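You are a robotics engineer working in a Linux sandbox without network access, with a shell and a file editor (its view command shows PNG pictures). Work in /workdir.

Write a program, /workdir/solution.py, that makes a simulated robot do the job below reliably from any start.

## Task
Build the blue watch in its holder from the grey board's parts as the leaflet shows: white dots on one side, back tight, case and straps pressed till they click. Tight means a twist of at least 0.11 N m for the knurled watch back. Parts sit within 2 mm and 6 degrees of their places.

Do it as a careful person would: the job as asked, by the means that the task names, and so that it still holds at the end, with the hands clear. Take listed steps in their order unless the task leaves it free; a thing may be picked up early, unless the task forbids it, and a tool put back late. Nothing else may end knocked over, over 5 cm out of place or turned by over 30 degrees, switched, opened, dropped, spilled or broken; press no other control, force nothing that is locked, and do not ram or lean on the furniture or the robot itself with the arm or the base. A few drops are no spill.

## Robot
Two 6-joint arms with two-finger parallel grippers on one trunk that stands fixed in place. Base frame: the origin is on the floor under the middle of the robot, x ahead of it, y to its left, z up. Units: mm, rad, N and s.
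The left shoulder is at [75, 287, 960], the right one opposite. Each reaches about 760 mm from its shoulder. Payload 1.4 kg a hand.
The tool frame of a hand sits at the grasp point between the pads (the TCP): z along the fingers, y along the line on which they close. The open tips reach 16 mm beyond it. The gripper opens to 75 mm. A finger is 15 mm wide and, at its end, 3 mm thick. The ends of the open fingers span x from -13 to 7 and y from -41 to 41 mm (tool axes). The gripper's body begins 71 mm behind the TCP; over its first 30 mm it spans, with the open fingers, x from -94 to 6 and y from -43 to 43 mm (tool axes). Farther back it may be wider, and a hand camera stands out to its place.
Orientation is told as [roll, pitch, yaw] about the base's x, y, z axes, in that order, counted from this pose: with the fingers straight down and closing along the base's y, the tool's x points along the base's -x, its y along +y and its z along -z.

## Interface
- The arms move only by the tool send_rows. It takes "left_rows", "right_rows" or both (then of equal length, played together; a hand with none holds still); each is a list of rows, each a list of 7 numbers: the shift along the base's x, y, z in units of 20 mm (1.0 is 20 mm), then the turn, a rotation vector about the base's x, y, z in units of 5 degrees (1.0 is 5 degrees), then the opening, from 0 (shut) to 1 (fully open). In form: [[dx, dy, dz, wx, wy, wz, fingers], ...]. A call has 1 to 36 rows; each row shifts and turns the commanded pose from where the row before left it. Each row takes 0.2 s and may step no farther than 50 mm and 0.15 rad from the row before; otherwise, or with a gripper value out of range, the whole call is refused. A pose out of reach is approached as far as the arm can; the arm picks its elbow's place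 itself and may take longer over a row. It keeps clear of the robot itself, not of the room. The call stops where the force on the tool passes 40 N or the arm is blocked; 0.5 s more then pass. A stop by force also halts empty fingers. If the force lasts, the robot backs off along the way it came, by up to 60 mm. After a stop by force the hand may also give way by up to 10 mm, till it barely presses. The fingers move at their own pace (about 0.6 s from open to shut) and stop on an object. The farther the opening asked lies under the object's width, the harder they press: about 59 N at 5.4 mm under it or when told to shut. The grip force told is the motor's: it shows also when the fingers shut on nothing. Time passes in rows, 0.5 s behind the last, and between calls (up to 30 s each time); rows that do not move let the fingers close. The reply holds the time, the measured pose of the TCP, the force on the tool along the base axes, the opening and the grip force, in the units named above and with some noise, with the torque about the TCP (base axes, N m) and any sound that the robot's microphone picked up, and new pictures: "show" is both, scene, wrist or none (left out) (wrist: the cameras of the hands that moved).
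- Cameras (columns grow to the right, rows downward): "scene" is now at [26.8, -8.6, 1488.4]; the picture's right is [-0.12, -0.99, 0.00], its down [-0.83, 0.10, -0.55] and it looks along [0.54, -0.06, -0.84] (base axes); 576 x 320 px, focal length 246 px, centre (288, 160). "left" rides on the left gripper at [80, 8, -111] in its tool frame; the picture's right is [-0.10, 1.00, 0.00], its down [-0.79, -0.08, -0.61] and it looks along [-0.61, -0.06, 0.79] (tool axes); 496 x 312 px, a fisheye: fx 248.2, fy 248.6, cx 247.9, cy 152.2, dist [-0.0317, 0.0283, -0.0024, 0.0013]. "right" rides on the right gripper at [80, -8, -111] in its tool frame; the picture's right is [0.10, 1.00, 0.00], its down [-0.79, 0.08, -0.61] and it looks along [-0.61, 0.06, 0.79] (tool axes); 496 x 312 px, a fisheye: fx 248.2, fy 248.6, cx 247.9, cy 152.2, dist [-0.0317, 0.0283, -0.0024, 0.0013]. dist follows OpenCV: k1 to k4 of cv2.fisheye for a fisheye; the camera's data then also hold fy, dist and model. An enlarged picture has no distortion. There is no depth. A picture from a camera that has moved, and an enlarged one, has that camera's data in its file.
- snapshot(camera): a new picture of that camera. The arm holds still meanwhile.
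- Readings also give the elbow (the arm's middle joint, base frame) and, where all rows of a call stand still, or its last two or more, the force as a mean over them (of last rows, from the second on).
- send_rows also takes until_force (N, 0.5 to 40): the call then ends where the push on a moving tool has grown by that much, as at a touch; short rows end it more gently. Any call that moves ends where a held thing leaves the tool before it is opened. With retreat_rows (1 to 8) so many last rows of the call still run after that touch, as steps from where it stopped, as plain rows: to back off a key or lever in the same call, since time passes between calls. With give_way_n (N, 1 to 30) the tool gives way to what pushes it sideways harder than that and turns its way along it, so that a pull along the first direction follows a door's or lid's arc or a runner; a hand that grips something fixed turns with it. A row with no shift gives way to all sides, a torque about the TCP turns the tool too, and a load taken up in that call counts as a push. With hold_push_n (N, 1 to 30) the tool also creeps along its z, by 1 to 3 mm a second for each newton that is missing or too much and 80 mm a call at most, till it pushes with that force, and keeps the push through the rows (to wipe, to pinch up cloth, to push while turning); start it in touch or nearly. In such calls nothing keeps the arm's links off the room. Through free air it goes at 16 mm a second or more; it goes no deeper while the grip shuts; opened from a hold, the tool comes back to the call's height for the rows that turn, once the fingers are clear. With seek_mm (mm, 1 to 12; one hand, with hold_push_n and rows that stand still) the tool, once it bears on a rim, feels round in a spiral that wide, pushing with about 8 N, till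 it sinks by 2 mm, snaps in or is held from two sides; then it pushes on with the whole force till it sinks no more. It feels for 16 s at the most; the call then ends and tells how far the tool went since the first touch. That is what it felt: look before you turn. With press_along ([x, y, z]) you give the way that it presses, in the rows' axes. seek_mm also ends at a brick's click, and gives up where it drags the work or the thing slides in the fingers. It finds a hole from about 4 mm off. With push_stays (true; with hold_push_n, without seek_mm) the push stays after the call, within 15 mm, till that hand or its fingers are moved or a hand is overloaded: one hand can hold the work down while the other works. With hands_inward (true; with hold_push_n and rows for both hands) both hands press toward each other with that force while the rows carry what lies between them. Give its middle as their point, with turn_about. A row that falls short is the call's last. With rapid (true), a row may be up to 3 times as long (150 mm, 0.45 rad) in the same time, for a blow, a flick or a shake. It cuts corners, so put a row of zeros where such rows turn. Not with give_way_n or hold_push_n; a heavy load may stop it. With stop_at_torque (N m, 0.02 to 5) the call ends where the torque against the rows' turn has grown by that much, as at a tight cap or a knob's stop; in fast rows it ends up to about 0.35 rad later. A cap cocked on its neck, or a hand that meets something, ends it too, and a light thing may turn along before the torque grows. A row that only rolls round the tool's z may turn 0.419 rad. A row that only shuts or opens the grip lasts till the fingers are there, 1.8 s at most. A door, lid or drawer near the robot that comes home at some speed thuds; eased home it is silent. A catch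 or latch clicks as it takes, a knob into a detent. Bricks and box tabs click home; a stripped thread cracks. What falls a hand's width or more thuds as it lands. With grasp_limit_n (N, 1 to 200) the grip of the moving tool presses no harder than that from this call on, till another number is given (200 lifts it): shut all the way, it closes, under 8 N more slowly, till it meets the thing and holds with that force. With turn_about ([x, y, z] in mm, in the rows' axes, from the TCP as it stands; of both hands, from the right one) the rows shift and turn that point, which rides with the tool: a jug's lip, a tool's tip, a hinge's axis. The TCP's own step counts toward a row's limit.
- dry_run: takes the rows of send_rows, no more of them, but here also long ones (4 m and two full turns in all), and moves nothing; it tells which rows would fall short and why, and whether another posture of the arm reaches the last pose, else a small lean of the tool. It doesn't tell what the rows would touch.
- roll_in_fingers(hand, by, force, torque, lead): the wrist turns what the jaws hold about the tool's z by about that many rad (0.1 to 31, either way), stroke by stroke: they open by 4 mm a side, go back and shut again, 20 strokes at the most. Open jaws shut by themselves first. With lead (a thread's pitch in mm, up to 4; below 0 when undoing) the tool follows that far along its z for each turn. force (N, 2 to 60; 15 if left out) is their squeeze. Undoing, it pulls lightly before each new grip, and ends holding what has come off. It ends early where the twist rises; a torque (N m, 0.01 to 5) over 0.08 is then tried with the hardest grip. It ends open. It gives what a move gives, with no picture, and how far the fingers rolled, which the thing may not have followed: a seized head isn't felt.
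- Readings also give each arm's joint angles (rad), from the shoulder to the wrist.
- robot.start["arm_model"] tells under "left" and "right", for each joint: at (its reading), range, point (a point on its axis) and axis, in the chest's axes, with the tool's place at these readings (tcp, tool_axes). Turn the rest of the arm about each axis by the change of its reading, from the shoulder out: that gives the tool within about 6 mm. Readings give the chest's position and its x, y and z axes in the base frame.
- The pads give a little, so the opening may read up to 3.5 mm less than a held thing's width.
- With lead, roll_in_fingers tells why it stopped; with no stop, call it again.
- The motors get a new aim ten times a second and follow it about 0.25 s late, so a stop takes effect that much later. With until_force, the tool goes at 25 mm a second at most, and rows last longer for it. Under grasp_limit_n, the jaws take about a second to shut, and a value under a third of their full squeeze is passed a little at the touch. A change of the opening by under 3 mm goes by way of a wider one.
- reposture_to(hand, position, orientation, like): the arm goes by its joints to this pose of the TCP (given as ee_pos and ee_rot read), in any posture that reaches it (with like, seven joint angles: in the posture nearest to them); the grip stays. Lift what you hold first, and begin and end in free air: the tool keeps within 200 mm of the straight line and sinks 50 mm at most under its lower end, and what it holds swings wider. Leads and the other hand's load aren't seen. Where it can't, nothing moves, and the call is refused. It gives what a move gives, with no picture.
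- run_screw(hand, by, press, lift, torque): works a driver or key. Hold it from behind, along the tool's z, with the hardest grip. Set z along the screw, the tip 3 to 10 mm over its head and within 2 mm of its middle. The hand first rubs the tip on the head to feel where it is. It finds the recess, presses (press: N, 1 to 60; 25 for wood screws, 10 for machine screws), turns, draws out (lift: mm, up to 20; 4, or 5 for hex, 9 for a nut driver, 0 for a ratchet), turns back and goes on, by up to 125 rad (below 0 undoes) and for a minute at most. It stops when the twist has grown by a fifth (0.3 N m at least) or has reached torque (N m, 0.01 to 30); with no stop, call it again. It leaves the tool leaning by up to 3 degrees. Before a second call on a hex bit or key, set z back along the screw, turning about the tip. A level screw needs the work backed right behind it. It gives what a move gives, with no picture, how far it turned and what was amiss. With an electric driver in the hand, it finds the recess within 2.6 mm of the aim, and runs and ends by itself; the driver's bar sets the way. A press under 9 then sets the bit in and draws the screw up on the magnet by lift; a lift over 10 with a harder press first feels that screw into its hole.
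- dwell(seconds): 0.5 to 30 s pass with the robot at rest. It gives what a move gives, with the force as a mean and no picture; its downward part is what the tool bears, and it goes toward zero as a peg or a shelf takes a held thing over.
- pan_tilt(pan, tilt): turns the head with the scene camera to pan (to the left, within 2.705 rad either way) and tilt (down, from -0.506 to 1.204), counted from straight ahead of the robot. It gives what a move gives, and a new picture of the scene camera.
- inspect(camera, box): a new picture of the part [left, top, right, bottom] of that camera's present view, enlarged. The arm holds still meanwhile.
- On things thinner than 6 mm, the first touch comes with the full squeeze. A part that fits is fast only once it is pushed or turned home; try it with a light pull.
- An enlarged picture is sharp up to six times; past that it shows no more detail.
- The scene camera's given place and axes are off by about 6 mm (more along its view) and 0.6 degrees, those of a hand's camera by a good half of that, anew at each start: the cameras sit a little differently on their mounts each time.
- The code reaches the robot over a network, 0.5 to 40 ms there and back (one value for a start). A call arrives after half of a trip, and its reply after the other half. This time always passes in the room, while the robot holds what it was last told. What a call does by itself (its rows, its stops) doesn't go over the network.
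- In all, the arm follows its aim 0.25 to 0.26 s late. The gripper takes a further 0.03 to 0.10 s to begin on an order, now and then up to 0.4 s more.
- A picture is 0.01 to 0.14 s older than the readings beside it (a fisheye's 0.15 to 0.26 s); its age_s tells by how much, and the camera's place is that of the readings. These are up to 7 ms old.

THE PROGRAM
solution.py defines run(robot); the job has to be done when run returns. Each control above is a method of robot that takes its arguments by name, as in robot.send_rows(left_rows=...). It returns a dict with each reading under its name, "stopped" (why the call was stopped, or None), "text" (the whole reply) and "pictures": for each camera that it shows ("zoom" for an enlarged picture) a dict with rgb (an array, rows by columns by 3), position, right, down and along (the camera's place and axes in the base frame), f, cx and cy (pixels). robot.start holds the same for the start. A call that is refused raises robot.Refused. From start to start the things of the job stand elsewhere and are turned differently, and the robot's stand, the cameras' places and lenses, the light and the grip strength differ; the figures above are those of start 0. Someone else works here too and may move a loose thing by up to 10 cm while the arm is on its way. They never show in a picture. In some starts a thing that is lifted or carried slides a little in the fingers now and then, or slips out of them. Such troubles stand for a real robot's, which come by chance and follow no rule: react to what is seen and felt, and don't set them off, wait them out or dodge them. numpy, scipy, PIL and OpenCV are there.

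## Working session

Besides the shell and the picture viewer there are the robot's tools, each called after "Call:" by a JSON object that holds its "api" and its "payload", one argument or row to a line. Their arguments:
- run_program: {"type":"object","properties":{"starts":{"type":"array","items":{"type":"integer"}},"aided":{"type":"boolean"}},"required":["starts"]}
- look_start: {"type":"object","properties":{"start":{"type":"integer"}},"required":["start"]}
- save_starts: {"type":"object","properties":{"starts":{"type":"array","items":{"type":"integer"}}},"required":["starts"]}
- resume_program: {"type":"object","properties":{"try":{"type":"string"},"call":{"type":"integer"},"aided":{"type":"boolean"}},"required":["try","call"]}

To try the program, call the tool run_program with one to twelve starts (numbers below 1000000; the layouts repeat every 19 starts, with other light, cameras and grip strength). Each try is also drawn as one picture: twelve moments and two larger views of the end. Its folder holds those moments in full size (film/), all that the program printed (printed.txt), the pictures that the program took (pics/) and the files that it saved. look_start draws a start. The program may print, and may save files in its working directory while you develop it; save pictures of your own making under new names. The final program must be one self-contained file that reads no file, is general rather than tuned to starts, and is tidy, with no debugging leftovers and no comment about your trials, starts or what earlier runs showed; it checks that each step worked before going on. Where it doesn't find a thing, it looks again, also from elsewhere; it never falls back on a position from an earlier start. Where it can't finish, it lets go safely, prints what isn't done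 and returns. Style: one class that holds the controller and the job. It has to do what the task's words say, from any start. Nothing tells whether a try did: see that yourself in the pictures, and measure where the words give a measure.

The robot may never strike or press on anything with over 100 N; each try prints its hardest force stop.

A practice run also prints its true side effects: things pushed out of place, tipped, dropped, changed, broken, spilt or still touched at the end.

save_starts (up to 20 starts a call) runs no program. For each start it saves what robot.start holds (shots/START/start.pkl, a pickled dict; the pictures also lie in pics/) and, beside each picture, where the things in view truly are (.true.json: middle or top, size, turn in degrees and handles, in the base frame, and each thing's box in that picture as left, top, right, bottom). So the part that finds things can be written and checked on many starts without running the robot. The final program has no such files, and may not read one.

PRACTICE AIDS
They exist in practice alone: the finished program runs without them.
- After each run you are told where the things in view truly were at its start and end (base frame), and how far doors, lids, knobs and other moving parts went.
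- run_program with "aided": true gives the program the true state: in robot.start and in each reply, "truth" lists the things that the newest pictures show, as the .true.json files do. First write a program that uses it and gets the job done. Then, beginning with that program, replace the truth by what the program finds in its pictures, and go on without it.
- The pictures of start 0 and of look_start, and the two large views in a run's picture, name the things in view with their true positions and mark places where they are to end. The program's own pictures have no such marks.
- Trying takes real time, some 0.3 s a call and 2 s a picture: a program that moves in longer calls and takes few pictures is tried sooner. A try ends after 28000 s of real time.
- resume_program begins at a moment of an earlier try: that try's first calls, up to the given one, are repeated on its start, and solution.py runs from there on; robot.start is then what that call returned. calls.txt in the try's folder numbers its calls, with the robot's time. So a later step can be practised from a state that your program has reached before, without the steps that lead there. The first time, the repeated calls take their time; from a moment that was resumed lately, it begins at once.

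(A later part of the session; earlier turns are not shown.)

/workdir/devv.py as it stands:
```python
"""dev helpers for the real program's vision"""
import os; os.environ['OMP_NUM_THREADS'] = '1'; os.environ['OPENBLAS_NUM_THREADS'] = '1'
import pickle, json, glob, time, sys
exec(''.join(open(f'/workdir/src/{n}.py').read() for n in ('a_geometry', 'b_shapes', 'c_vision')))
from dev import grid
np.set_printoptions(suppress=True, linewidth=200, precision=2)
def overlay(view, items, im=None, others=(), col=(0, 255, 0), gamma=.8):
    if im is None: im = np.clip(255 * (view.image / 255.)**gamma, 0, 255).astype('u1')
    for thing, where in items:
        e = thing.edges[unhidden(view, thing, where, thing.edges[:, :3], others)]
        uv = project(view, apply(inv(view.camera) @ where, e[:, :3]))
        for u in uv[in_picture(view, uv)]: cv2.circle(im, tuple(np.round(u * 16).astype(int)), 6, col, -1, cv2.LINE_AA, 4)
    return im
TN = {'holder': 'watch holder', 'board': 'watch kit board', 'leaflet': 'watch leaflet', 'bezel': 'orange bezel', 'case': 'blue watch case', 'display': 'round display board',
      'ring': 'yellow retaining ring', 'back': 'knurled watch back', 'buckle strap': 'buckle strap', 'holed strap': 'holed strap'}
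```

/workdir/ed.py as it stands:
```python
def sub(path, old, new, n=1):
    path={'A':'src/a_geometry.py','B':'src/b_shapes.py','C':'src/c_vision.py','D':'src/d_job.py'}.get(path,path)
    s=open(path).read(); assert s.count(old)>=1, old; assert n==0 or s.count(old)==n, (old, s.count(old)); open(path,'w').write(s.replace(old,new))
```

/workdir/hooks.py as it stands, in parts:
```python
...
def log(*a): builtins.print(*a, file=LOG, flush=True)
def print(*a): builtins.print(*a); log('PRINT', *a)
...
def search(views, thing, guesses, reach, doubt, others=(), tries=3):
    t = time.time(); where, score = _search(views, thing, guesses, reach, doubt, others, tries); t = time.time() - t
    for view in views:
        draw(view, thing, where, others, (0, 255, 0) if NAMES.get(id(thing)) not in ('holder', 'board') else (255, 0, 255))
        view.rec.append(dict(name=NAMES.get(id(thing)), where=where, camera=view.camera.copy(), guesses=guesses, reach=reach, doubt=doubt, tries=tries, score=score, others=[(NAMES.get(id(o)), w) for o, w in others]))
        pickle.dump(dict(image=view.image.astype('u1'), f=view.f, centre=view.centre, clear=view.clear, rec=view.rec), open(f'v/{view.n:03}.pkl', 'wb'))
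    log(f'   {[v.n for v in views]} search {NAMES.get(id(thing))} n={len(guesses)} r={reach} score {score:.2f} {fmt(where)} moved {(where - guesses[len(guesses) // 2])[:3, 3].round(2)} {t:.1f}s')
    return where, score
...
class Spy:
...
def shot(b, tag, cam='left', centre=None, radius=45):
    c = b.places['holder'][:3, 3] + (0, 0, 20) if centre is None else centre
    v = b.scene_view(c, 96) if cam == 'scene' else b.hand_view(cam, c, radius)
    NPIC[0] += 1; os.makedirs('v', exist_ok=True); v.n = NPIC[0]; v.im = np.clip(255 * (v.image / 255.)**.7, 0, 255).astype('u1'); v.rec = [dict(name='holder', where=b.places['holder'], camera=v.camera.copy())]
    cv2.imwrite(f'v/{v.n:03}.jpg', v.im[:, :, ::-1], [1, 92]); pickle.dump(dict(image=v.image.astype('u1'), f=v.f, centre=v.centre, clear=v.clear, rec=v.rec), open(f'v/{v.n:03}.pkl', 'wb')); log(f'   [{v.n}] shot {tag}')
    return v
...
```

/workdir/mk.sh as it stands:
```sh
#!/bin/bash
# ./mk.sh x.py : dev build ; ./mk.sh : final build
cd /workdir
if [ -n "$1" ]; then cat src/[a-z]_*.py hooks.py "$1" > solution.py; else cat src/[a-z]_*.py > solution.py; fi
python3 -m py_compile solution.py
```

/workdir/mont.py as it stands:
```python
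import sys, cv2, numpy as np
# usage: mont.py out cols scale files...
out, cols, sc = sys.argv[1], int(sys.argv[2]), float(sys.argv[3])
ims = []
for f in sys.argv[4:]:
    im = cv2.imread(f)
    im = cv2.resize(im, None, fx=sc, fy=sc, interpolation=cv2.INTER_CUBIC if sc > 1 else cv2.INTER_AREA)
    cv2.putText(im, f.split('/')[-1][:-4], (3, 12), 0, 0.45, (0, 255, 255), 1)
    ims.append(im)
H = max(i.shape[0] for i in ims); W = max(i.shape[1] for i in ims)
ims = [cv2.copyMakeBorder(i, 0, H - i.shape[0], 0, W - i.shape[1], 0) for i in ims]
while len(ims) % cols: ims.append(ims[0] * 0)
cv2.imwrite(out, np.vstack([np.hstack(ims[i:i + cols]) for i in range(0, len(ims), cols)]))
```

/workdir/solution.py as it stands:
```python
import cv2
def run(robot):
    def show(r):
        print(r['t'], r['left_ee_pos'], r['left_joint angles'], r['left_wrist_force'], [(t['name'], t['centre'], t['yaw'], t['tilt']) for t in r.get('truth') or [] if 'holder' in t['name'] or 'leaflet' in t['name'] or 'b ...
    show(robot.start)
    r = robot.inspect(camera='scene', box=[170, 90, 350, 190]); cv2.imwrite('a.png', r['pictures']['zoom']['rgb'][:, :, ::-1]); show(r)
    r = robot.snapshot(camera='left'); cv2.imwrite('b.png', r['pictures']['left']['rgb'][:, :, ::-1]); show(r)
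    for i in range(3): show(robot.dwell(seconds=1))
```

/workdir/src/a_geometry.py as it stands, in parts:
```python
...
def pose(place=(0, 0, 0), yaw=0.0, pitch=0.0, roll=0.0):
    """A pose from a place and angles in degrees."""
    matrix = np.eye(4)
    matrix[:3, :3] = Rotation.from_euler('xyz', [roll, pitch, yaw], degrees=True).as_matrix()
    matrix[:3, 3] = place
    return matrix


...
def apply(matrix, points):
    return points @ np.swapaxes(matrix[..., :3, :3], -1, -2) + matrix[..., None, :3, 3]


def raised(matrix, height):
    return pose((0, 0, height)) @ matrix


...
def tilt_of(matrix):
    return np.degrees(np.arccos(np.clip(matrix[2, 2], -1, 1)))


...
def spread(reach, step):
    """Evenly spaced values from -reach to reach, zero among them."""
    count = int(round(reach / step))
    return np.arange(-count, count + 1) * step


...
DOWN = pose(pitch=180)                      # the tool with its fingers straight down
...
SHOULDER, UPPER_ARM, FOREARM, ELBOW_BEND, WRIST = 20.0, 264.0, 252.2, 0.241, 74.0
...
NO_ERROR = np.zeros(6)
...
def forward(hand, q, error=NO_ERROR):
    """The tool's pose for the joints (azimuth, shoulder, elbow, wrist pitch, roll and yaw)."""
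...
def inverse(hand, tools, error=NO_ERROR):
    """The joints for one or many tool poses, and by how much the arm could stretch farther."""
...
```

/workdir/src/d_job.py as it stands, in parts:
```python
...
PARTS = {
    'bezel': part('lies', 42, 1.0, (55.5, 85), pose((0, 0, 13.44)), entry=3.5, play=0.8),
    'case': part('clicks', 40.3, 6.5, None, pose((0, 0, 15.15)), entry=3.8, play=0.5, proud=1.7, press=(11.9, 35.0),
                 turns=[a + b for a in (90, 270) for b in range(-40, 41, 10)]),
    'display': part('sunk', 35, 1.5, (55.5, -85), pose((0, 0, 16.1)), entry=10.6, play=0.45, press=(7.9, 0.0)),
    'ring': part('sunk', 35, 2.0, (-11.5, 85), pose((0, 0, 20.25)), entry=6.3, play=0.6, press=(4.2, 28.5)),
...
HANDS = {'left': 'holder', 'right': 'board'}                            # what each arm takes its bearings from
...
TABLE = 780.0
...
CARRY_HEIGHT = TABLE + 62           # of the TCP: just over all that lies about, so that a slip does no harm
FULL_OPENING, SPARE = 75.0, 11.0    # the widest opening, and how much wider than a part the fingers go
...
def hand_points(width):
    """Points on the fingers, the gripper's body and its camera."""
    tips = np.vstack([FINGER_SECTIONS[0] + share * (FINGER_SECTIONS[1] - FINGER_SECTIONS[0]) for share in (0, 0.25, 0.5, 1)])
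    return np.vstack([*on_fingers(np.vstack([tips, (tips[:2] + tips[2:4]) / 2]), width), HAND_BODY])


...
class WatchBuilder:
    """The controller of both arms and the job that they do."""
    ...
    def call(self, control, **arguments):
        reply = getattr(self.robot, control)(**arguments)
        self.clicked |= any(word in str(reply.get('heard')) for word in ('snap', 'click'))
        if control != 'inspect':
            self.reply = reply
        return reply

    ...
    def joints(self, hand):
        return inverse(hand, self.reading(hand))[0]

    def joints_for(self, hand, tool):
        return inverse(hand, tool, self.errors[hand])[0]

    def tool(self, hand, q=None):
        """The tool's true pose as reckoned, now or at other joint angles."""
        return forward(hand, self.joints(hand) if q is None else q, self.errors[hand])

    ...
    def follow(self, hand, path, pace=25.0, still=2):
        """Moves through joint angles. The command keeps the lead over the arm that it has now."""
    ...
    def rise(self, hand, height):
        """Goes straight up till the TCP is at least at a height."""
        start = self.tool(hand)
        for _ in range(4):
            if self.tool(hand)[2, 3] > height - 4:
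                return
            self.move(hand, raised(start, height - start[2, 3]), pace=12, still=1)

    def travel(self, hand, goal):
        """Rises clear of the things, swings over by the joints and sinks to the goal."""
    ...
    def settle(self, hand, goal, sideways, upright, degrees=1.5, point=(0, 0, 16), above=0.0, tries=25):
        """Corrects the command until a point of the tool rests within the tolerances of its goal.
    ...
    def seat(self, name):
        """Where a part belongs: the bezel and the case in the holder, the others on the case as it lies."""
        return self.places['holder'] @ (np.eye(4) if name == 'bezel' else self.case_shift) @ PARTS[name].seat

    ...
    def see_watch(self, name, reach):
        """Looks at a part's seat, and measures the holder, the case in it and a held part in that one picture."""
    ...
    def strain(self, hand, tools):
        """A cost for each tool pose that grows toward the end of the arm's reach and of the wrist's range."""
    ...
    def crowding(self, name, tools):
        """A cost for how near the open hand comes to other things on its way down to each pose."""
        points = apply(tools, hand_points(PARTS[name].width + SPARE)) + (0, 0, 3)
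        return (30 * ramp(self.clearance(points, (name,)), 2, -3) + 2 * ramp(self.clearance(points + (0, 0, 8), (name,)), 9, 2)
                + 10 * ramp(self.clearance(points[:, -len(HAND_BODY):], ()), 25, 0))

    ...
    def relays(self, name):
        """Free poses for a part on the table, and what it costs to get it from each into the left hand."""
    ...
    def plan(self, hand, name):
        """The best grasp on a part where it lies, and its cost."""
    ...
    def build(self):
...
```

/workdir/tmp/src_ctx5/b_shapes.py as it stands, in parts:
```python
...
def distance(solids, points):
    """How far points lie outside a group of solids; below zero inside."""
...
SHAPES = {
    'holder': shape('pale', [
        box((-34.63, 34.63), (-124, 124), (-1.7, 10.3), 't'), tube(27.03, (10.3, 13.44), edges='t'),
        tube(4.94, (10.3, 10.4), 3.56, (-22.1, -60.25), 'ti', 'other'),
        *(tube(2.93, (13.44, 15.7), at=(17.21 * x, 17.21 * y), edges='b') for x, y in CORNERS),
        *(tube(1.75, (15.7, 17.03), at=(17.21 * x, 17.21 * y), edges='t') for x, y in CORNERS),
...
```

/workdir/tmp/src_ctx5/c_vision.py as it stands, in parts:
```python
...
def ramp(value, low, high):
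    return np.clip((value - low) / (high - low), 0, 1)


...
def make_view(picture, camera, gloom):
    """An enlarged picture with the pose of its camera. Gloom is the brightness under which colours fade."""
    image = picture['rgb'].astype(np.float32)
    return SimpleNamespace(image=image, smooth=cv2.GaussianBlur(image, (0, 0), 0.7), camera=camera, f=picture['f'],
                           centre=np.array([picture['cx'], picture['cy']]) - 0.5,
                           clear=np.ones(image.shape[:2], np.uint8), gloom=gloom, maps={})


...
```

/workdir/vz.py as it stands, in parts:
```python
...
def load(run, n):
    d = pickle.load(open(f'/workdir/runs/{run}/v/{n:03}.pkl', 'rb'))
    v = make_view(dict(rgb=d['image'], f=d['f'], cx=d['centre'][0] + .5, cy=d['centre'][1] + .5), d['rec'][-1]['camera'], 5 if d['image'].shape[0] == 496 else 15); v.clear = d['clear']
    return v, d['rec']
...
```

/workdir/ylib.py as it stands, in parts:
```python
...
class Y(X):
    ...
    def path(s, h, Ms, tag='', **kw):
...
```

Call:
{"api": "resume_program", "payload": {
  "try": "033_start1",
  "call": 43,
  "aided": true
}}

```text
start 1: the program crashed; ended at 73 s after 1 calls; force stops 0; side effects: wa bezel is still touched; picture: runs/034_start1/film.png
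truly, at the start (base frame, mm): orange bezel middle [510.0, -34.0, 797.0], turned -89.0 degrees; round display board middle [514.0, -204.0, 798.0], turned -89.0 degrees; yellow retaining ring middle [443.0, -36.0, 797.0], turned -89.0 degrees; blue watch case middle [405.0, -383.0, 786.0], turned -21.0 degrees; knurled watch back middle [445.0, -111.0, 798.0], turned -89.0 degrees; buckle strap middle [447.0, -195.0, 797.0], turned -89.0 degrees; holed strap middle [396.0, -149.0, 797.0], turned 91.0 degrees; watch holder middle [410.0, 160.0, 793.0], turned -90.0 degrees; watch kit board middle [457.0, -121.0, 787.0], turned -89.0 degrees; watch leaflet middle [592.0, 276.0, 913.0], turned -96.0 degrees
truly, at the end (base frame, mm): orange bezel middle [388.0, 171.0, 808.0], turned -151.0 degrees; round display board middle [514.0, -204.0, 798.0], turned -89.0 degrees; yellow retaining ring middle [443.0, -36.0, 797.0], turned -89.0 degrees; blue watch case middle [405.0, -383.0, 786.0], turned -21.0 degrees; knurled watch back middle [445.0, -111.0, 798.0], turned -89.0 degrees; buckle strap middle [447.0, -195.0, 797.0], turned -89.0 degrees; holed strap middle [396.0, -149.0, 797.0], turned 91.0 degrees; watch holder middle [394.0, 168.0, 793.0], turned -91.0 degrees; watch leaflet middle [603.0, 249.0, 913.0], turned -87.0 degrees; watch kit board middle [457.0, -121.0, 787.0], turned -89.0 degrees; antistatic brush middle [669.0, -75.0, 786.0], turned 0.0 degrees; circuit board middle [640.0, -150.0, 790.0], turned -90.0 degrees; open watch head middle [640.0, -150.0, 789.0], turned -90.0 degrees; circuit board middle [635.0, -205.0, 790.0], turned -55.0 degrees; open watch head middle [635.0, -205.0, 789.0], turned -90.0 degrees
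truly, parts that move: test jig power switch slides from 0 (shut) to 12 (open) mm: 0 at the start, 0 to 0 on the way, 0 at the end; first part of the holed strap turns from -40 (shut) to 40 (open) degrees: 0.3 at the start, 0.3 to 0.3 on the way, 0.3 at the end
73.0 [417.4, 163.4, 827.1] [0.288, 0.51, 0.0, 1.796, 0.75, 1.148, -1.34] [-1.1, -0.2, -1.4] [('orange bezel', [389.0, 170.0, 807.0], -151.0, 3), ('watch holder', [394.0, 168.0, 793.0], -91.0, 0), ('watch leaflet', [603.0, 249.0, 913.0], -87.0, 0)]
Traceback (most recent call last):
  File "solution.py", line 6, in run
    r = robot.inspect(camera='scene', box=[170, 90, 350, 190]); cv2.imwrite('a.png', r['pictures']['zoom']['rgb'][:, :, ::-1]); show(r)
                                                                                                                                ~~~~^^^
  File "solution.py", line 4, in show
    print(r['t'], r['left_ee_pos'], r['left_joint angles'], r['left_wrist_force'], [(t['name'], t['centre'], t['yaw'], t['tilt']) for t in r.get('truth') or [] if 'holder' in t['name'] or 'leaflet' in t['name'] or 'bezel' in t['name']])
          ~^^^^^
KeyError: 't'
```

```bash
cd /workdir && cat > tmp/t11.py <<'E'
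import sys; sys.path.insert(0,'/workdir')
from vz import *
exec(open('src/d_job.py').read())
e=np.array([-7.25,-7.64,6.7,*np.radians([0.67,-3.69,4.04])])
S=pose((522.08,-51.02,865.99),-27.6,-29.1,-1.6)@DOWN; G=pose((406,160,842),-90,-25)@DOWN
q0,q1=inverse('left',S,e)[0],inverse('left',G,e)[0]; print(q0,q1,q1-q0)
L=pose((507,250,781),3,-56)
for s in np.linspace(0,1,17):
    T=forward('left',q0+s*(q1-q0),e); P=apply(T,hand_points(41))
    print(round(s,2),T[:3,3].round(0),distance(SHAPES['leaflet'].solids,apply(inv(L),P)).min().round(0))
E
python3 tmp/t11.py; python3 mont.py /tmp/m.png 3 1 runs/034_start1/a.png runs/034_start1/film/*
```

```text
[-0.63  1.28  0.28  1.13  0.03  0.07] [-0.28  0.51  1.77  0.81 -0.42 -1.34] [ 0.35 -0.78  1.48 -0.32 -0.46 -1.4 ]
0.0 [522. -51. 866.] 77.0
0.06 [523. -37. 866.] 64.0
0.12 [523. -23. 866.] 51.0
0.19 [521.  -8. 865.] 39.0
0.25 [519.   6. 865.] 30.0
0.31 [516.  21. 864.] 24.0
0.38 [511.  35. 863.] 24.0
0.44 [506.  50. 862.] 27.0
0.5 [499.  64. 861.] 31.0
0.56 [491.  78. 859.] 36.0
0.62 [482.  91. 857.] 42.0
0.69 [472. 104. 855.] 48.0
0.75 [461. 117. 853.] 56.0
0.81 [449. 129. 851.] 63.0
0.88 [435. 140. 848.] 72.0
0.94 [421. 150. 845.] 82.0
1.0 [406. 160. 842.] 93.0
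```

```bash
cd /workdir && ls runs/034_start1/film runs/034_start1; cat runs/034_start1/calls.txt | tail -3; python3 mont.py /tmp/m.png 2 1 runs/034_start1/a.png runs/034_start1/film/$(ls runs/034_start1/film | tail -1)
```

```text
runs/034_start1:
a.png
calls.txt
film
film.png
pics
printed.txt
solution.py

runs/034_start1/film:
00_0s.png
01_7s.png
02_12s.png
03_20s.png
04_26s.png
05_31s.png
06_46s.png
07_52s.png
08_57s.png
09_63s.png
10_69s.png
11_73s.png
42 68.9 s send_rows
43 73.0 s send_rows
44 73.0 s inspect
```

View /tmp/m.png

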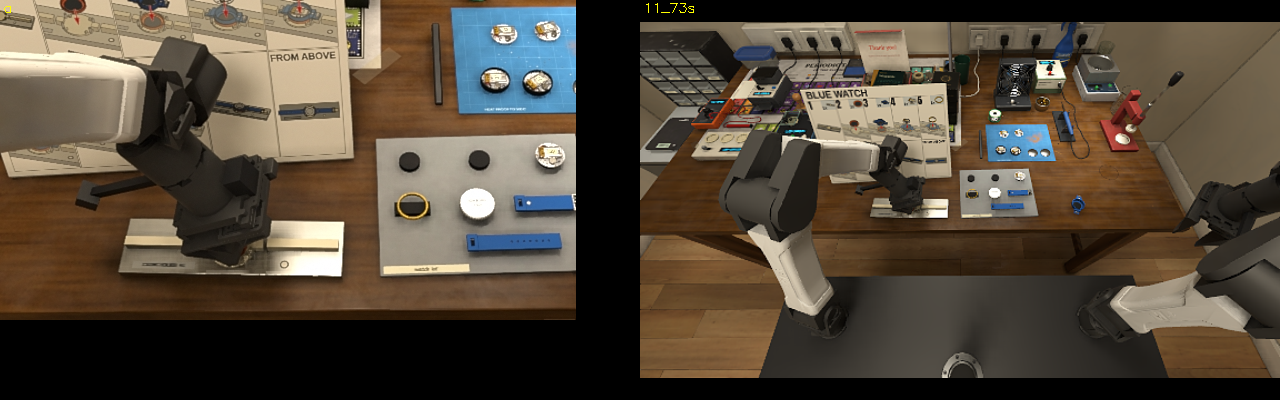

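```bash
cd /workdir
python3 - <<'E'
from ed import sub
sub('A','''def inverse(hand, tools, error=NO_ERROR):
    """The joints for one or many tool poses, and by how much the arm could stretch farther."""
''','''def inverse(hand, tools, error=NO_ERROR, reserve=0.0):
    """The joints for one or many tool poses, and by how much the arm could stretch farther.

    The joints leave the arm at least a reserve to stretch, even if they then fall short.
    """
''')
sub('A','''    span = np.hypot(out, up)
    bend = np.arccos(np.clip((span ** 2 - UPPER_ARM ** 2 - FOREARM ** 2) / (2 * UPPER_ARM * FOREARM), -1, 1))
''','''    spare = UPPER_ARM + FOREARM - np.hypot(out, up)
    span = UPPER_ARM + FOREARM - np.maximum(spare, reserve)
    bend = np.arccos(np.clip((span ** 2 - UPPER_ARM ** 2 - FOREARM ** 2) / (2 * UPPER_ARM * FOREARM), -1, 1))
''')
sub('A','return q, UPPER_ARM + FOREARM - span','return q, spare')
sub('D','''        return inverse(hand, tool, self.errors[hand])[0]
''','''        return inverse(hand, tool, self.errors[hand], RESERVE)[0]
''')
sub('D','''CARRY_HEIGHT = TABLE + 62           # of the TCP: just over all that lies about, so that a slip does no harm
''','''CARRY_HEIGHT = TABLE + 80           # of the TCP: clear of all that lies about, yet so low that a slip does no harm
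RESERVE = 8.0                       # an arm that is nearer to its full stretch follows badly
''')
sub('D','''        start, above = self.tool(hand), raised(goal, max(CARRY_HEIGHT - goal[2, 3], 0))
        q0, q1 = self.joints(hand), self.joints_for(hand, above)
        path = []
        for share in np.linspace(0, 1, int(np.abs(q1 - q0).max() / 0.1) + 2)[1:]:
            between = self.tool(hand, q0 + share * (q1 - q0))
            lowest = start[2, 3] + share * (above[2, 3] - start[2, 3])
            path.append(self.joints_for(hand, raised(between, max(lowest - between[2, 3], 0))))
        self.follow(hand, path, pace=40)
        self.settle(hand, above, 3, 4)
        if above[2, 3] > goal[2, 3] + 1:
            self.settle(hand, goal, 2.5, 2.5)
''','''        q0, q1 = self.joints(hand), self.joints_for(hand, raised(goal, max(CARRY_HEIGHT - goal[2, 3], 0)))
        start, above = self.tool(hand), self.tool(hand, q1)
        path = []
        for share in np.linspace(0, 1, int((np.abs(q1 - q0) / SWING).max()) + 2)[1:]:
            between = self.tool(hand, q0 + share * (q1 - q0))
            lowest = start[2, 3] + share * (above[2, 3] - start[2, 3])
            path.append(self.joints_for(hand, self.clear_of_leaflet(raised(between, max(lowest - between[2, 3], 0)))))
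        self.follow(hand, path + [q1])
        self.settle(hand, above, 3, 4)
        if above[2, 3] > goal[2, 3] + 1:
            self.settle(hand, goal, 2.5, 2.5)

    def clear_of_leaflet(self, tool):
        """A pose drawn back toward the robot as far as keeps the hand well away from the standing leaflet."""
        if 'leaflet' not in self.places:
            return tool
        points = apply(inv(self.places['leaflet']) @ tool, hand_points(FULL_OPENING))
        beside = np.maximum(np.abs(points[:, 1]) - SHAPES['leaflet'].high[1] - 35, 0)
        return pose((-1.2 * max((65 - points[:, 2] - 2.5 * beside).max(), 0), 0, 0)) @ tool
''')
sub('D','''STICTION = ''','''SWING = np.array([0.05, 0.06, 0.1, 0.1, 0.1, 0.12])                     # how far each joint turns in one row
STICTION = ''')
sub('D','''        for height in (0, 40):
''','''        for height in (0, 30):
''')
sub('D','''np.where((spare < 5) | (room < 0.05), np.inf,
                                             4 * ramp(spare, 25, 5) ** 2''','''np.where((spare < RESERVE) | (room < 0.05), np.inf,
                                             6 * ramp(spare, 35, RESERVE) ** 2''')
sub('D','for z in spread(reach / 4, 4) for yaw in yaws]','for z in spread(reach / 3, 3) for yaw in yaws]')
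E
cat vz.py | head -30; cat > tmp/t12.py <<'E'
import sys; sys.path.insert(0,'/workdir')
from vz import *
exec(open('src/d_job.py').read())
d=pickle.load(open('runs/033_start1/v/009.pkl','rb')); r=d['rec'][0]
v=make_view(dict(rgb=d['image'],f=d['f'],cx=d['centre'][0]+.5,cy=d['centre'][1]+.5),r['camera'],5); v.clear=d['clear']
g=r['guesses'][0]
for zs in ([0],[-3,0,3],[-3],[3],[-6],[6]):
    w,s=search([v],SHAPES['bezel'],[g@pose((0,0,z)) for z in zs],8,r['doubt']); print(zs,(w-g)[:3,3],round(s,2),tilt_of(w))
E
python3 tmp/t12.py
```

```text
"""usage: vz.py run n [x0 y0 x1 y1 scale] : raw (gamma) and overlay side by side"""
from devv import *
def load(run, n):
    d = pickle.load(open(f'/workdir/runs/{run}/v/{n:03}.pkl', 'rb'))
    v = make_view(dict(rgb=d['image'], f=d['f'], cx=d['centre'][0] + .5, cy=d['centre'][1] + .5), d['rec'][-1]['camera'], 5 if d['image'].shape[0] == 496 else 15); v.clear = d['clear']
    return v, d['rec']
def big(view, items, box, sc, gamma=.55, others=()):
    x0, y0, x1, y1 = box
    im = np.clip(255 * (view.image / 255.)**gamma, 0, 255).astype('u1')[y0:y1, x0:x1]
    im = cv2.resize(im, None, fx=sc, fy=sc, interpolation=cv2.INTER_CUBIC)
    for k, (thing, where) in enumerate(items):
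        e = thing.edges[unhidden(view, thing, where, thing.edges[:, :3], [o for j, o in enumerate(items) if j != k] + list(others))]
        uv = project(view, apply(inv(view.camera) @ where, e[:, :3]))
        for u in uv[in_picture(view, uv)]: cv2.circle(im, tuple(np.round(((u - (x0, y0) + .5) * sc - .5) * 16).astype(int)), 10, [(0, 255, 0), (255, 0, 255), (0, 255, 255), (255, 255, 0)][k % 4], -1, cv2.LINE_AA, 4)
    return im
if __name__ == '__main__':
    run, n = sys.argv[1], int(sys.argv[2]); a = sys.argv[3:]
    v, rec = load(run, n)
    box = [int(x) for x in a[:4]] if a else [0, 0, v.image.shape[1], v.image.shape[0]]; sc = float(a[4]) if a else 1.4
    last = {r['name']: (SHAPES[r['name']], v.camera @ inv(r['camera']) @ r['where']) for r in rec}
    cv2.imwrite('/tmp/m.png', np.hstack([big(v, [], box, sc), big(v, list(last.values()), box, sc)])[:, :, ::-1])
[0] [ 6.12 -6.5   1.25] 1.53 1.4913933907754324
[-3, 0, 3] [ 0.71 -2.52  5.62] 1.92 1.1335636248119367
[-3] [ 5.58 -6.18 -1.66] 1.26 3.6611077911480527
[3] [ 0.71 -2.52  5.62] 1.92 1.1335636248119367
[-6] [ 4.09 -5.07 -4.27] 0.98 2.099656392657444
[6] [ 0.7  -2.52  5.63] 1.92 1.130638523402235
```

```bash
cd /workdir && python3 - <<'E'
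from ed import sub
sub('D','if score < 1.5 and reach > 10:','if score < 1.65:')
E
cat > t13.py <<'E'
from vz import *
exec(open('src/d_job.py').read())
def layout(st):
    T={}
    for f in glob.glob(f'shots/{st}/pics/*.true.json'):
        d=json.load(open(f))
        for t in (d if isinstance(d,list) else d['things']): T[t['name']]=t
    return T
def builder(st,err=0):
    T=layout(st); b=WatchBuilder.__new__(WatchBuilder); b.errors={h:np.r_[err*np.random.randn(3)*4,err*np.random.randn(3)*.04] for h in HANDS}; b.built=[]; b.held=None; b.case_shift=np.eye(4)
    P=lambda n,z: pose((*T[TN[n]]['centre'][:2],z),T[TN[n]]['yaw']+90)
    b.places={'holder':P('holder',781.7),'board':P('board',780),'leaflet':P('leaflet',781)@pose((-92,0,0),0,-55)}
    b.edge=b.places['holder'][0,3]-90
    for n,s in PARTS.items():
        if s.home is not None: b.places[n]=b.places['board']@s.home
    if TN['case'] in T: b.places['case']=P('case',max(T[TN['case']]['centre'][2]-6,780))
    return b
def info(b,hand,tool):
    q,sp=inverse(hand,tool,b.errors[hand]); r=Rotation.from_matrix((tool@DOWN)[:3,:3]).as_euler('xyz',degrees=True)
    return f'{hand[0].upper()}(y{r[2]:.0f} l{r[1]:.0f} s{sp:.0f})'
if __name__=='__main__':
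  for st in map(int,sys.argv[1:]):
    b=builder(st); out=[]
    for n in PARTS:
        if n not in b.places: out.append(n+' unseen'); b.built.append(n); continue
        s=n[:4]+':'
        for k in range(3):
            t,c=b.plan('left',n)
            if c<DIRECT: break
            tr,cr=b.plan('right',n)
            if c<cr+8: break
            s+=info(b,'right',b.places[n]@tr)+f'{cr:.0f}'
            if cr==np.inf: break
            hp=inv(tr); b.places.pop(n); spots,cost=b.relays(n); tools=spots@tr
            sp=spots[(cost+b.strain('right',tools)+b.crowding(n,tools)).argmin()]; b.places[n]=sp; s+=f'>{sp[0,3]-b.edge:.0f},{sp[1,3]-b.places["holder"][1,3]:.0f}>'
        t,c=b.plan('left',n); s+=info(b,'left',b.places[n]@t)+f'{c:.0f}'; out.append(s); b.places.pop(n); b.built.append(n)
    print(st,' '.join(out),flush=True)
E
python3 - <<'E'
from ed import sub
sub('D','if cost < 12 or cost <','if cost < DIRECT or cost <')
sub('D','SWING = ','DIRECT = 6.0                        # the cost of a grasp under which the left hand takes a part itself\nSWING = ')
E
(python3 t13.py 0 1 2 3 4 5 6 7 8 9 > tmp/o1.txt &  python3 t13.py 10 11 12 13 14 15 16 17 18 > tmp/o2.txt; wait); cat tmp/o1.txt tmp/o2.txt
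```

```text
0 beze:R(y5 l-30 s46)5>30,-160>L(y-0 l-0 s42)0 case:R(y-47 l0 s100)3>30,-160>L(y-90 l-0 s45)0 disp:R(y-100 l-0 s46)1>30,-160>L(y0 l-0 s42)0 ring:R(y-85 l10 s46)2>30,-160>L(y-135 l-0 s76)0 back:R(y-85 l-0 s68)3>30,-160>L(y45 l0 s71)0 buck:R(y80 l-0 s78)1>22,-146>L(y-90 l-0 s59)0 hole:R(y80 l-25 s147)3>22,5>L(y90 l-0 s182)0
1 beze:L(y-44 l-25 s30)3 case:R(y9 l0 s131)6>22,-100>L(y-75 l-5 s137)0 disp:R(y-89 l-0 s69)5>22,-120>L(y30 l-0 s129)0 ring:L(y-44 l-15 s36)1 back:L(y-44 l-25 s28)3 buck:R(y91 l-5 s118)2>22,-46>L(y-90 l-0 s162)0 hole:R(y91 l-20 s170)2>22,25>L(y90 l-0 s234)0
2 beze:L(y-30 l-25 s27)3 case:R(y-20 l-0 s61)6>22,-120>L(y-105 l-0 s121)1 disp:R(y-90 l-0 s74)5>22,-120>L(y30 l-0 s129)0 ring:L(y0 l-20 s45)1 back:L(y-45 l-25 s27)3 buck:R(y90 l-5 s122)2>22,-46>L(y-90 l-0 s162)0 hole:R(y90 l-20 s173)2>22,25>L(y90 l-0 s234)0
10 beze:R(y106 l-0 s45)0>45,-170>L(y-150 l-0 s64)0 case:R(y-42 l-0 s191)0>65,-170>L(y15 l-10 s42)0 disp:R(y-104 l-0 s77)0>45,-170>L(y30 l-0 s48)0 ring:R(y1 l-0 s70)0>45,-170>L(y30 l-0 s48)0 back:R(y1 l-0 s87)0>45,-170>L(y-150 l0 s63)0 buck:R(y-89 l-0 s133)0>31,-170>L(y-0 l-5 s50)0 hole:R(y-89 l-0 s185)1>22,-155>L(y-90 l-0 s51)0Traceback (most recent call last):
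  File "/workdir/t13.py", line 23, in <module>
    b=builder(st); out=[]
  File "/workdir/t13.py", line 12, in builder
    b.places={'holder':P('holder',781.7),'board':P('board',780),'leaflet':P('leaflet',781)@pose((-92,0,0),0,-55)}
                                                                          ~^^^^^^^^^^^^^^^
  File "/workdir/t13.py", line 11, in <lambda>
    P=lambda n,z: pose((*T[TN[n]]['centre'][:2],z),T[TN[n]]['yaw']+90)
                         ~^^^^^^^
KeyError: 'watch leaflet'
Traceback (most recent call last):
  File "/workdir/t13.py", line 23, in <module>
    b=builder(st); out=[]
  File "/workdir/t13.py", line 12, in builder
    b.places={'holder':P('holder',781.7),'board':P('board',780),'leaflet':P('leaflet',781)@pose((-92,0,0),0,-55)}
                                                                          ~^^^^^^^^^^^^^^^
  File "/workdir/t13.py", line 11, in <lambda>
    P=lambda n,z: pose((*T[TN[n]]['centre'][:2],z),T[TN[n]]['yaw']+90)
                         ~^^^^^^^
KeyError: 'watch leaflet'
```

```bash
cd /workdir && python3 - <<'E'
from ed import sub
sub('t13.py',"    return T\n","""    h=[(460,160),(410,160),(410,160),(460,160),(410,210),(460,110),(410,60),(460,110),(460,210),(460,110),(410,110),(460,160),(460,10),(460,160),(410,210),(410,60),None,None,None][st]
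    if TN['holder'] not in T: T[TN['holder']]=dict(centre=[*h,793],yaw=-90)
    T.setdefault(TN['leaflet'],dict(centre=np.add(T[TN['holder']]['centre'],(185,110,120)),yaw=-90))
    return T
""")
E
(python3 t13.py 3 4 5 6 7 8 9 > tmp/o1.txt &  python3 t13.py 11 12 13 14 15 16 17 18 > tmp/o2.txt; wait); cat tmp/o1.txt tmp/o2.txt; python3 - <<'E'
import sys; sys.argv=['x']
from t13 import *
for st in range(19):
    T=layout(st); print(st,*[f"{n} {np.array(T[TN[n]]['centre'][:2]).astype(int)} {T[TN[n]]['yaw']:.0f}" if TN[n] in T else n+' ?' for n in ('holder','board','leaflet','case')])
E
```

```text
3 beze:R(y-5 l-25 s44)3>30,-160>L(y45 l0 s71)0 case:R(y5 l-5 s53)2>45,-160>L(y-60 l-5 s41)0 disp:R(y100 l-0 s41)1>30,-160>L(y-105 l-0 s55)0 ring:R(y-80 l-0 s55)1>30,-160>L(y45 l0 s71)0 back:R(y-80 l-0 s80)2>30,-160>L(y-135 l-0 s76)0 buck:R(y-95 l-10 s100)1>31,-160>L(y0 l-0 s39)0 hole:R(y-95 l-0 s148)1>22,-185>L(y-90 l-5 s50)0
4 beze:L(y-35 l-25 s40)2 case:R(y104 l-0 s115)0>65,-170>L(y15 l0 s84)0 disp:R(y100 l-0 s52)0>45,-170>L(y-60 l-0 s86)0 ring:L(y-50 l-15 s36)1 back:L(y-50 l-25 s20)5 buck:R(y-80 l-5 s120)0>32,-161>L(y-15 l0 s101)0 hole:R(y100 l-10 s161)0>135,-170>L(y-0 l-5 s39)0
5 beze:R(y0 l-20 s48)1>45,-170>L(y60 l-0 s34)0 case:R(y-107 l-0 s173)1>65,-170>L(y-15 l-20 s45)1 disp:R(y-105 l-0 s38)0>45,-170>L(y60 l-0 s34)0 ring:R(y75 l-0 s45)0>45,-170>L(y60 l-0 s34)0 back:R(y0 l-0 s47)0>45,-170>L(y60 l-0 s34)0 buck:R(y-90 l-0 s94)1>31,-170>L(y-0 l-15 s45)1 hole:R(y-90 l-5 s144)1>22,-135>L(y-90 l-5 s50)0
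6 beze:R(y120 l5 s39)6>22,-140>L(y-135 l0 s48)0 case:R(y-85 l-0 s87)5>22,-140>L(y-105 l-5 s40)0 disp:R(y75 l-0 s45)4>22,-160>L(y-150 l0 s42)0 ring:R(y0 l-0 s51)4>22,-140>L(y30 l-0 s49)0 back:R(y0 l-0 s71)5>22,-140>L(y-150 l0 s59)0 buck:R(y90 l-0 s121)1>22,-146>L(y-90 l-10 s47)0 hole:R(y-90 l-0 s172)1>22,-105>L(y-90 l-0 s51)0
7 beze:R(y-1 l-25 s50)8>22,-130>L(y45 l0 s65)0 case:R(y-3 l-20 s41)7>22,-10>L(y75 l-5 s144)0 disp:R(y104 l-0 s39)4>22,-130>L(y-150 l0 s78)0 ring:R(y-76 l-0 s58)4>22,-130>L(y30 l-0 s54)0 back:R(y-76 l-0 s79)6>22,-130>L(y-150 l0 s78)0 buck:R(y89 l-5 s94)2>22,-56>L(y-90 l-0 s86)0 hole:R(y-91 l-5 s141)1>22,-115>L(y-90 l-0 s49)0
8 beze:L(y-30 l-25 s27)3 case:R(y36 l-20 s76)8>22,-90>L(y75 l-5 s153)0 disp:R(y-90 l15 s37)5>22,-110>L(y-60 l-0 s102)0 ring:L(y-30 l-15 s38)1 back:L(y-45 l-25 s39)2 buck:R(y90 l-30 s98)4>22,-36>L(y-90 l-0 s153)0 hole:R(y90 l-30 s134)3>22,-25>L(y90 l-0 s187)0
9 beze:R(y20 l-20 s35)4>45,-170>L(y60 l-0 s34)0 case:R(y18 l-0 s122)3>65,-170>L(y-15 l-20 s45)1 disp:R(y5 l-20 s49)2>30,-170>L(y-150 l0 s43)0 ring:R(y-85 l-0 s67)1>30,-170>L(y-150 l0 s43)0 back:R(y65 l-0 s44)2>45,-170>L(y60 l-0 s34)0 buck:R(y-85 l-0 s70)1>31,-170>L(y-0 l-15 s45)1 hole:R(y-85 l-5 s124)1>22,-135>L(y-90 l-5 s50)0
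11 beze:R(y33 l-25 s34)9>22,-120>L(y-30 l-0 s64)0 case:R(y79 l-0 s153)6>22,-120>L(y-75 l-5 s87)0 disp:R(y-102 l10 s43)4>22,-120>L(y-30 l-0 s64)0 ring:L(y-42 l-25 s41)2 back:R(y93 l-0 s43)7>22,-120>L(y-135 l0 s110)0 buck:R(y93 l-10 s79)2>22,-66>L(y-90 l-0 s111)0 hole:R(y-87 l-10 s117)2>22,-145>L(y-90 l-0 s64)0
12 beze:R(y-58 l-35 s43)4>45,170>L(y-105 l-15 s153)1 case:R(y-16 l-35 s43)4>45,170>L(y-120 l-15 s146)1 disp:R(y2 l-35 s127)4>45,170>L(y-45 l-15 s169)1 ring:R(y-73 l-35 s72)4>45,170>L(y-105 l-15 s153)1 back:R(y62 l-35 s142)4>45,170>L(y-15 l-15 s171)1 buck:R(y92 l-0 s90)3>22,-56>L(y-90 l-20 s78)1 hole:R(y-88 l-0 s135)1>22,-55>L(y-90 l-10 s51)0
13 beze:R(y-4 l-25 s45)6>90,-160>L(y-135 l-0 s34)0 case:R(y18 l-0 s139)4>65,-160>L(y-30 l-10 s46)0 disp:R(y101 l5 s47)3>90,-160>L(y-60 l-15 s47)1 ring:L(y-34 l-25 s26)4 back:R(y-64 l5 s70)4>90,-160>L(y-135 l0 s34)0 buck:R(y86 l-5 s101)1>22,-86>L(y-90 l-0 s99)0 hole:R(y-94 l-10 s139)3>22,-145>L(y-90 l-0 s64)0
14 beze:L(y0 l-25 s45)2 case:R(y-41 l-5 s182)6>22,-130>L(y-105 l-0 s149)0 disp:R(y105 l-0 s51)4>22,-130>L(y-60 l-0 s129)0 ring:L(y60 l-0 s50)0 back:L(y-45 l-20 s39)1 buck:R(y90 l-15 s120)2>22,-56>L(y-90 l-0 s185)0 hole:R(y90 l-20 s156)2>22,-25>L(y90 l-0 s234)0
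15 beze:R(y111 l-0 s50)7>22,-120>L(y-0 l-0 s44)0 case:R(y-72 l-15 s50)7>22,-120>L(y-105 l-0 s43)1 disp:R(y66 l-0 s44)4>30,-140>L(y-75 l-15 s69)1 ring:R(y6 l-0 s73)4>30,-140>L(y-135 l-0 s44)0 back:R(y81 l-0 s111)7>22,-120>L(y-0 l-0 s43)0 buck:R(y96 l-0 s132)1>22,-66>L(y-90 l-0 s77)0 hole:R(y-84 l-0 s179)1>22,-105>L(y-90 l-0 s51)0
16 beze:R(y71 l-0 s46)2>45,-170>L(y-60 l-25 s42)2 case:R(y-116 l-0 s219)2>45,-170>L(y-60 l-25 s41)2 disp:R(y-124 l5 s39)2>45,-170>L(y-45 l-25 s41)2 ring:R(y-4 l-0 s81)2>45,-170>L(y-60 l-25 s42)2 back:R(y-4 l-0 s75)2>45,-170>L(y-60 l-25 s42)2 buck:R(y-94 l-0 s79)1>28,-161>L(y-60 l-20 s34)1 hole:R(y-94 l-0 s143)1>22,-55>L(y-90 l-0 s51)0
17 beze:L(y-31 l-20 s34)1 case:L(y-22 l-0 s59)0 disp:R(y104 l-0 s59)4>22,-130>L(y-60 l-0 s129)0 ring:L(y59 l-0 s51)0 back:L(y-46 l-20 s41)1 buck:R(y89 l-15 s128)2>22,-56>L(y-90 l-0 s185)0 hole:R(y89 l-20 s163)2>22,-25>L(y90 l-0 s234)0
18 beze:L(y-35 l-25 s27)3 case:L(y-132 l-25 s23)5 disp:R(y115 l-0 s62)2>30,-150>L(y-105 l-0 s131)0 ring:L(y-35 l-15 s38)1 back:L(y-50 l-25 s40)2 buck:R(y85 l-0 s94)1>22,-156>L(y-90 l-0 s122)0 hole:R(y85 l-20 s154)2>22,-25>L(y90 l-0 s234)0
0 holder [460 160] -90 board [ 509 -152] -100 leaflet [629 238] -84 case [421 -99] 133
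1 holder [410 160] -90 board [ 457 -121] -89 leaflet [592 276] -96 case [ 405 -383] -21
2 holder [410 160] -90 board [ 455 -125] -90 leaflet [596 244] -87 case [ 477 -375] -160
3 holder [460 160] -90 board [ 501 -183] -95 leaflet [645 270] -90 case [458 -87] 5
4 holder [410 210] -90 board [ 454 -135] -80 leaflet [595 320] -90 case [362 -53] 144
5 holder [460 110] -90 board [ 501 -233] -90 leaflet [671 178] -95 case [ 414 -341] 103
6 holder [410  60] -90 board [ 474 -222] -90 leaflet [623 175] -88 case [ 463 -427] 135
7 holder [460 110] -90 board [ 499 -180] -91 leaflet [641 193] -87 case [ 570 -437] 37
8 holder [460 210] -90 board [496 -64] -90 leaflet [646 341] -80 case [ 545 -248] 56
9 holder [460 110] -90 board [ 517 -215] -85 leaflet [643 165] -80 case [ 421 -284] 58
10 holder [410 110] -90 board [ 459 -234] -89 leaflet [582 220] -94 case [ 356 -219] -62
11 holder [460 160] -90 board [ 504 -131] -87 leaflet [645 270] -90 case [ 425 -365] -121
12 holder [460  10] -90 board [ 507 -270] -88 leaflet [659 137] -98 case [ 602 -545] -176
13 holder [460 160] -90 board [ 490 -160] -94 leaflet [648 257] -100 case [ 402 -269] 48
14 holder [410 210] -90 board [455 -75] -90 leaflet [594 310] -91 case [ 341 -116] 99
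15 holder [410  60] -90 board [ 459 -224] -84 leaflet [633 162] -92 case [ 507 -505] 148
16 holder [410  10] -90 board [ 465 -412] -94 leaflet [608  95] -87 case [ 369 -351] 54
17 holder [410 210] -90 board [449 -79] -91 leaflet [620 333] -96 case [354 -10] -22
18 holder [410 210] -90 board [468 -93] -95 leaflet [605 321] -92 case [ 368 -112] -132
```

```bash
cd /workdir && cat > x7.py <<'E'

def run(robot):
    b = WatchBuilder(Spy(robot)); b.build()
    tool = b.seat('back') @ pose((0, 0, 3.4), -90) @ DOWN @ pose((0, 0, -16))
    for tq in (.15, .2, .25, .3, .4, .55, .8):
        b.openings['left'] = 53.; b.travel('left', raised(tool, 6)); b.see_watch('back', 12); b.settle('left', tool, .6, .8, .8); log('TORQUE', tq, TRUTH.get(TN['back']), TRUTH.get(TN['case']), TRUTH.get(TN['holder']))
        b.call('roll_in_fingers', hand='left', by=1.0, force=15, torque=tq, lead=PITCH); log(b.reply['text'][:600])
        if 'heard' in b.reply or not b.reply['stopped']: break
    b.rise('left', CARRY_HEIGHT); shot(b, 'end', radius=130); log('END', TRUTH.get(TN['back']), TRUTH.get(TN['case']), TRUTH.get(TN['holder']))
E
./mk.sh x7.py
```

```text
(no output)
```

Call:
{"api": "run_program", "payload": {
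  "starts": [1],
  "aided": true
}}

```text
start 1: the program ran to its end; ended at 2839 s after 1890 calls; force stops 0; side effects: none; picture: runs/035_start1/film.png
truly, at the start (base frame, mm): orange bezel middle [510.0, -34.0, 797.0], turned -89.0 degrees; round display board middle [514.0, -204.0, 798.0], turned -89.0 degrees; yellow retaining ring middle [443.0, -36.0, 797.0], turned -89.0 degrees; blue watch case middle [405.0, -383.0, 786.0], turned -21.0 degrees; knurled watch back middle [445.0, -111.0, 798.0], turned -89.0 degrees; buckle strap middle [447.0, -195.0, 797.0], turned -89.0 degrees; holed strap middle [396.0, -149.0, 797.0], turned 91.0 degrees; watch holder middle [410.0, 160.0, 793.0], turned -90.0 degrees; watch kit board middle [457.0, -121.0, 787.0], turned -89.0 degrees; watch leaflet middle [592.0, 276.0, 913.0], turned -96.0 degrees
truly, at the end (base frame, mm): orange bezel middle [410.0, 160.0, 798.0], turned -131.0 degrees; round display board middle [410.0, 160.0, 802.0], turned -81.0 degrees; blue watch case middle [410.0, 160.0, 803.0], turned -90.0 degrees; knurled watch back middle [410.0, 160.0, 810.0], turned 47.0 degrees; buckle strap middle [409.0, 94.0, 806.0], turned -92.0 degrees; holed strap middle [410.0, 239.0, 806.0], turned -90.0 degrees; watch holder middle [410.0, 160.0, 793.0], turned -90.0 degrees; watch leaflet middle [592.0, 276.0, 913.0], turned -96.0 degrees; watch kit board middle [457.0, -121.0, 787.0], turned -89.0 degrees; antistatic brush middle [669.0, -75.0, 786.0], turned 0.0 degrees; circuit board middle [640.0, -150.0, 790.0], turned -90.0 degrees; open watch head middle [640.0, -150.0, 789.0], turned -90.0 degrees; bottom gift box lid middle [831.0, 61.0, 834.0], turned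 to -0.0 degrees (shut 0.0, open 150.0); circuit board middle [635.0, -205.0, 790.0], turned -55.0 degrees; open watch head middle [635.0, -205.0, 789.0], turned -90.0 degrees; bottom gift box middle [834.0, 60.0, 807.0], turned -94.0 degrees
truly, parts that move: test jig power switch slides from 0 (shut) to 12 (open) mm: 0 at the start, 0 to 0 on the way, 0 at the end; first part of the holed strap turns from -40 (shut) to 40 (open) degrees: 0.3 at the start, 0.3 to 0.3 on the way, 0.3 at the end; press ram slides from 0 (shut) to 42 (open) mm: 0 at the start, 0 to 0 on the way, 0 at the end; bottom gift box lid turns from 0 (shut) to 150 (open) degrees: -0 at the start, -0 to -0 on the way, -0 at the end; press lever turns from 0 (shut) to 90 (open) degrees: -0 at the start, -0 to -0 on the way, -0 at the end
Looking again, since the display does not go home.
Looking again, since the display does not go home.
Looking again, since the display does not go home.
The watch is built.
```

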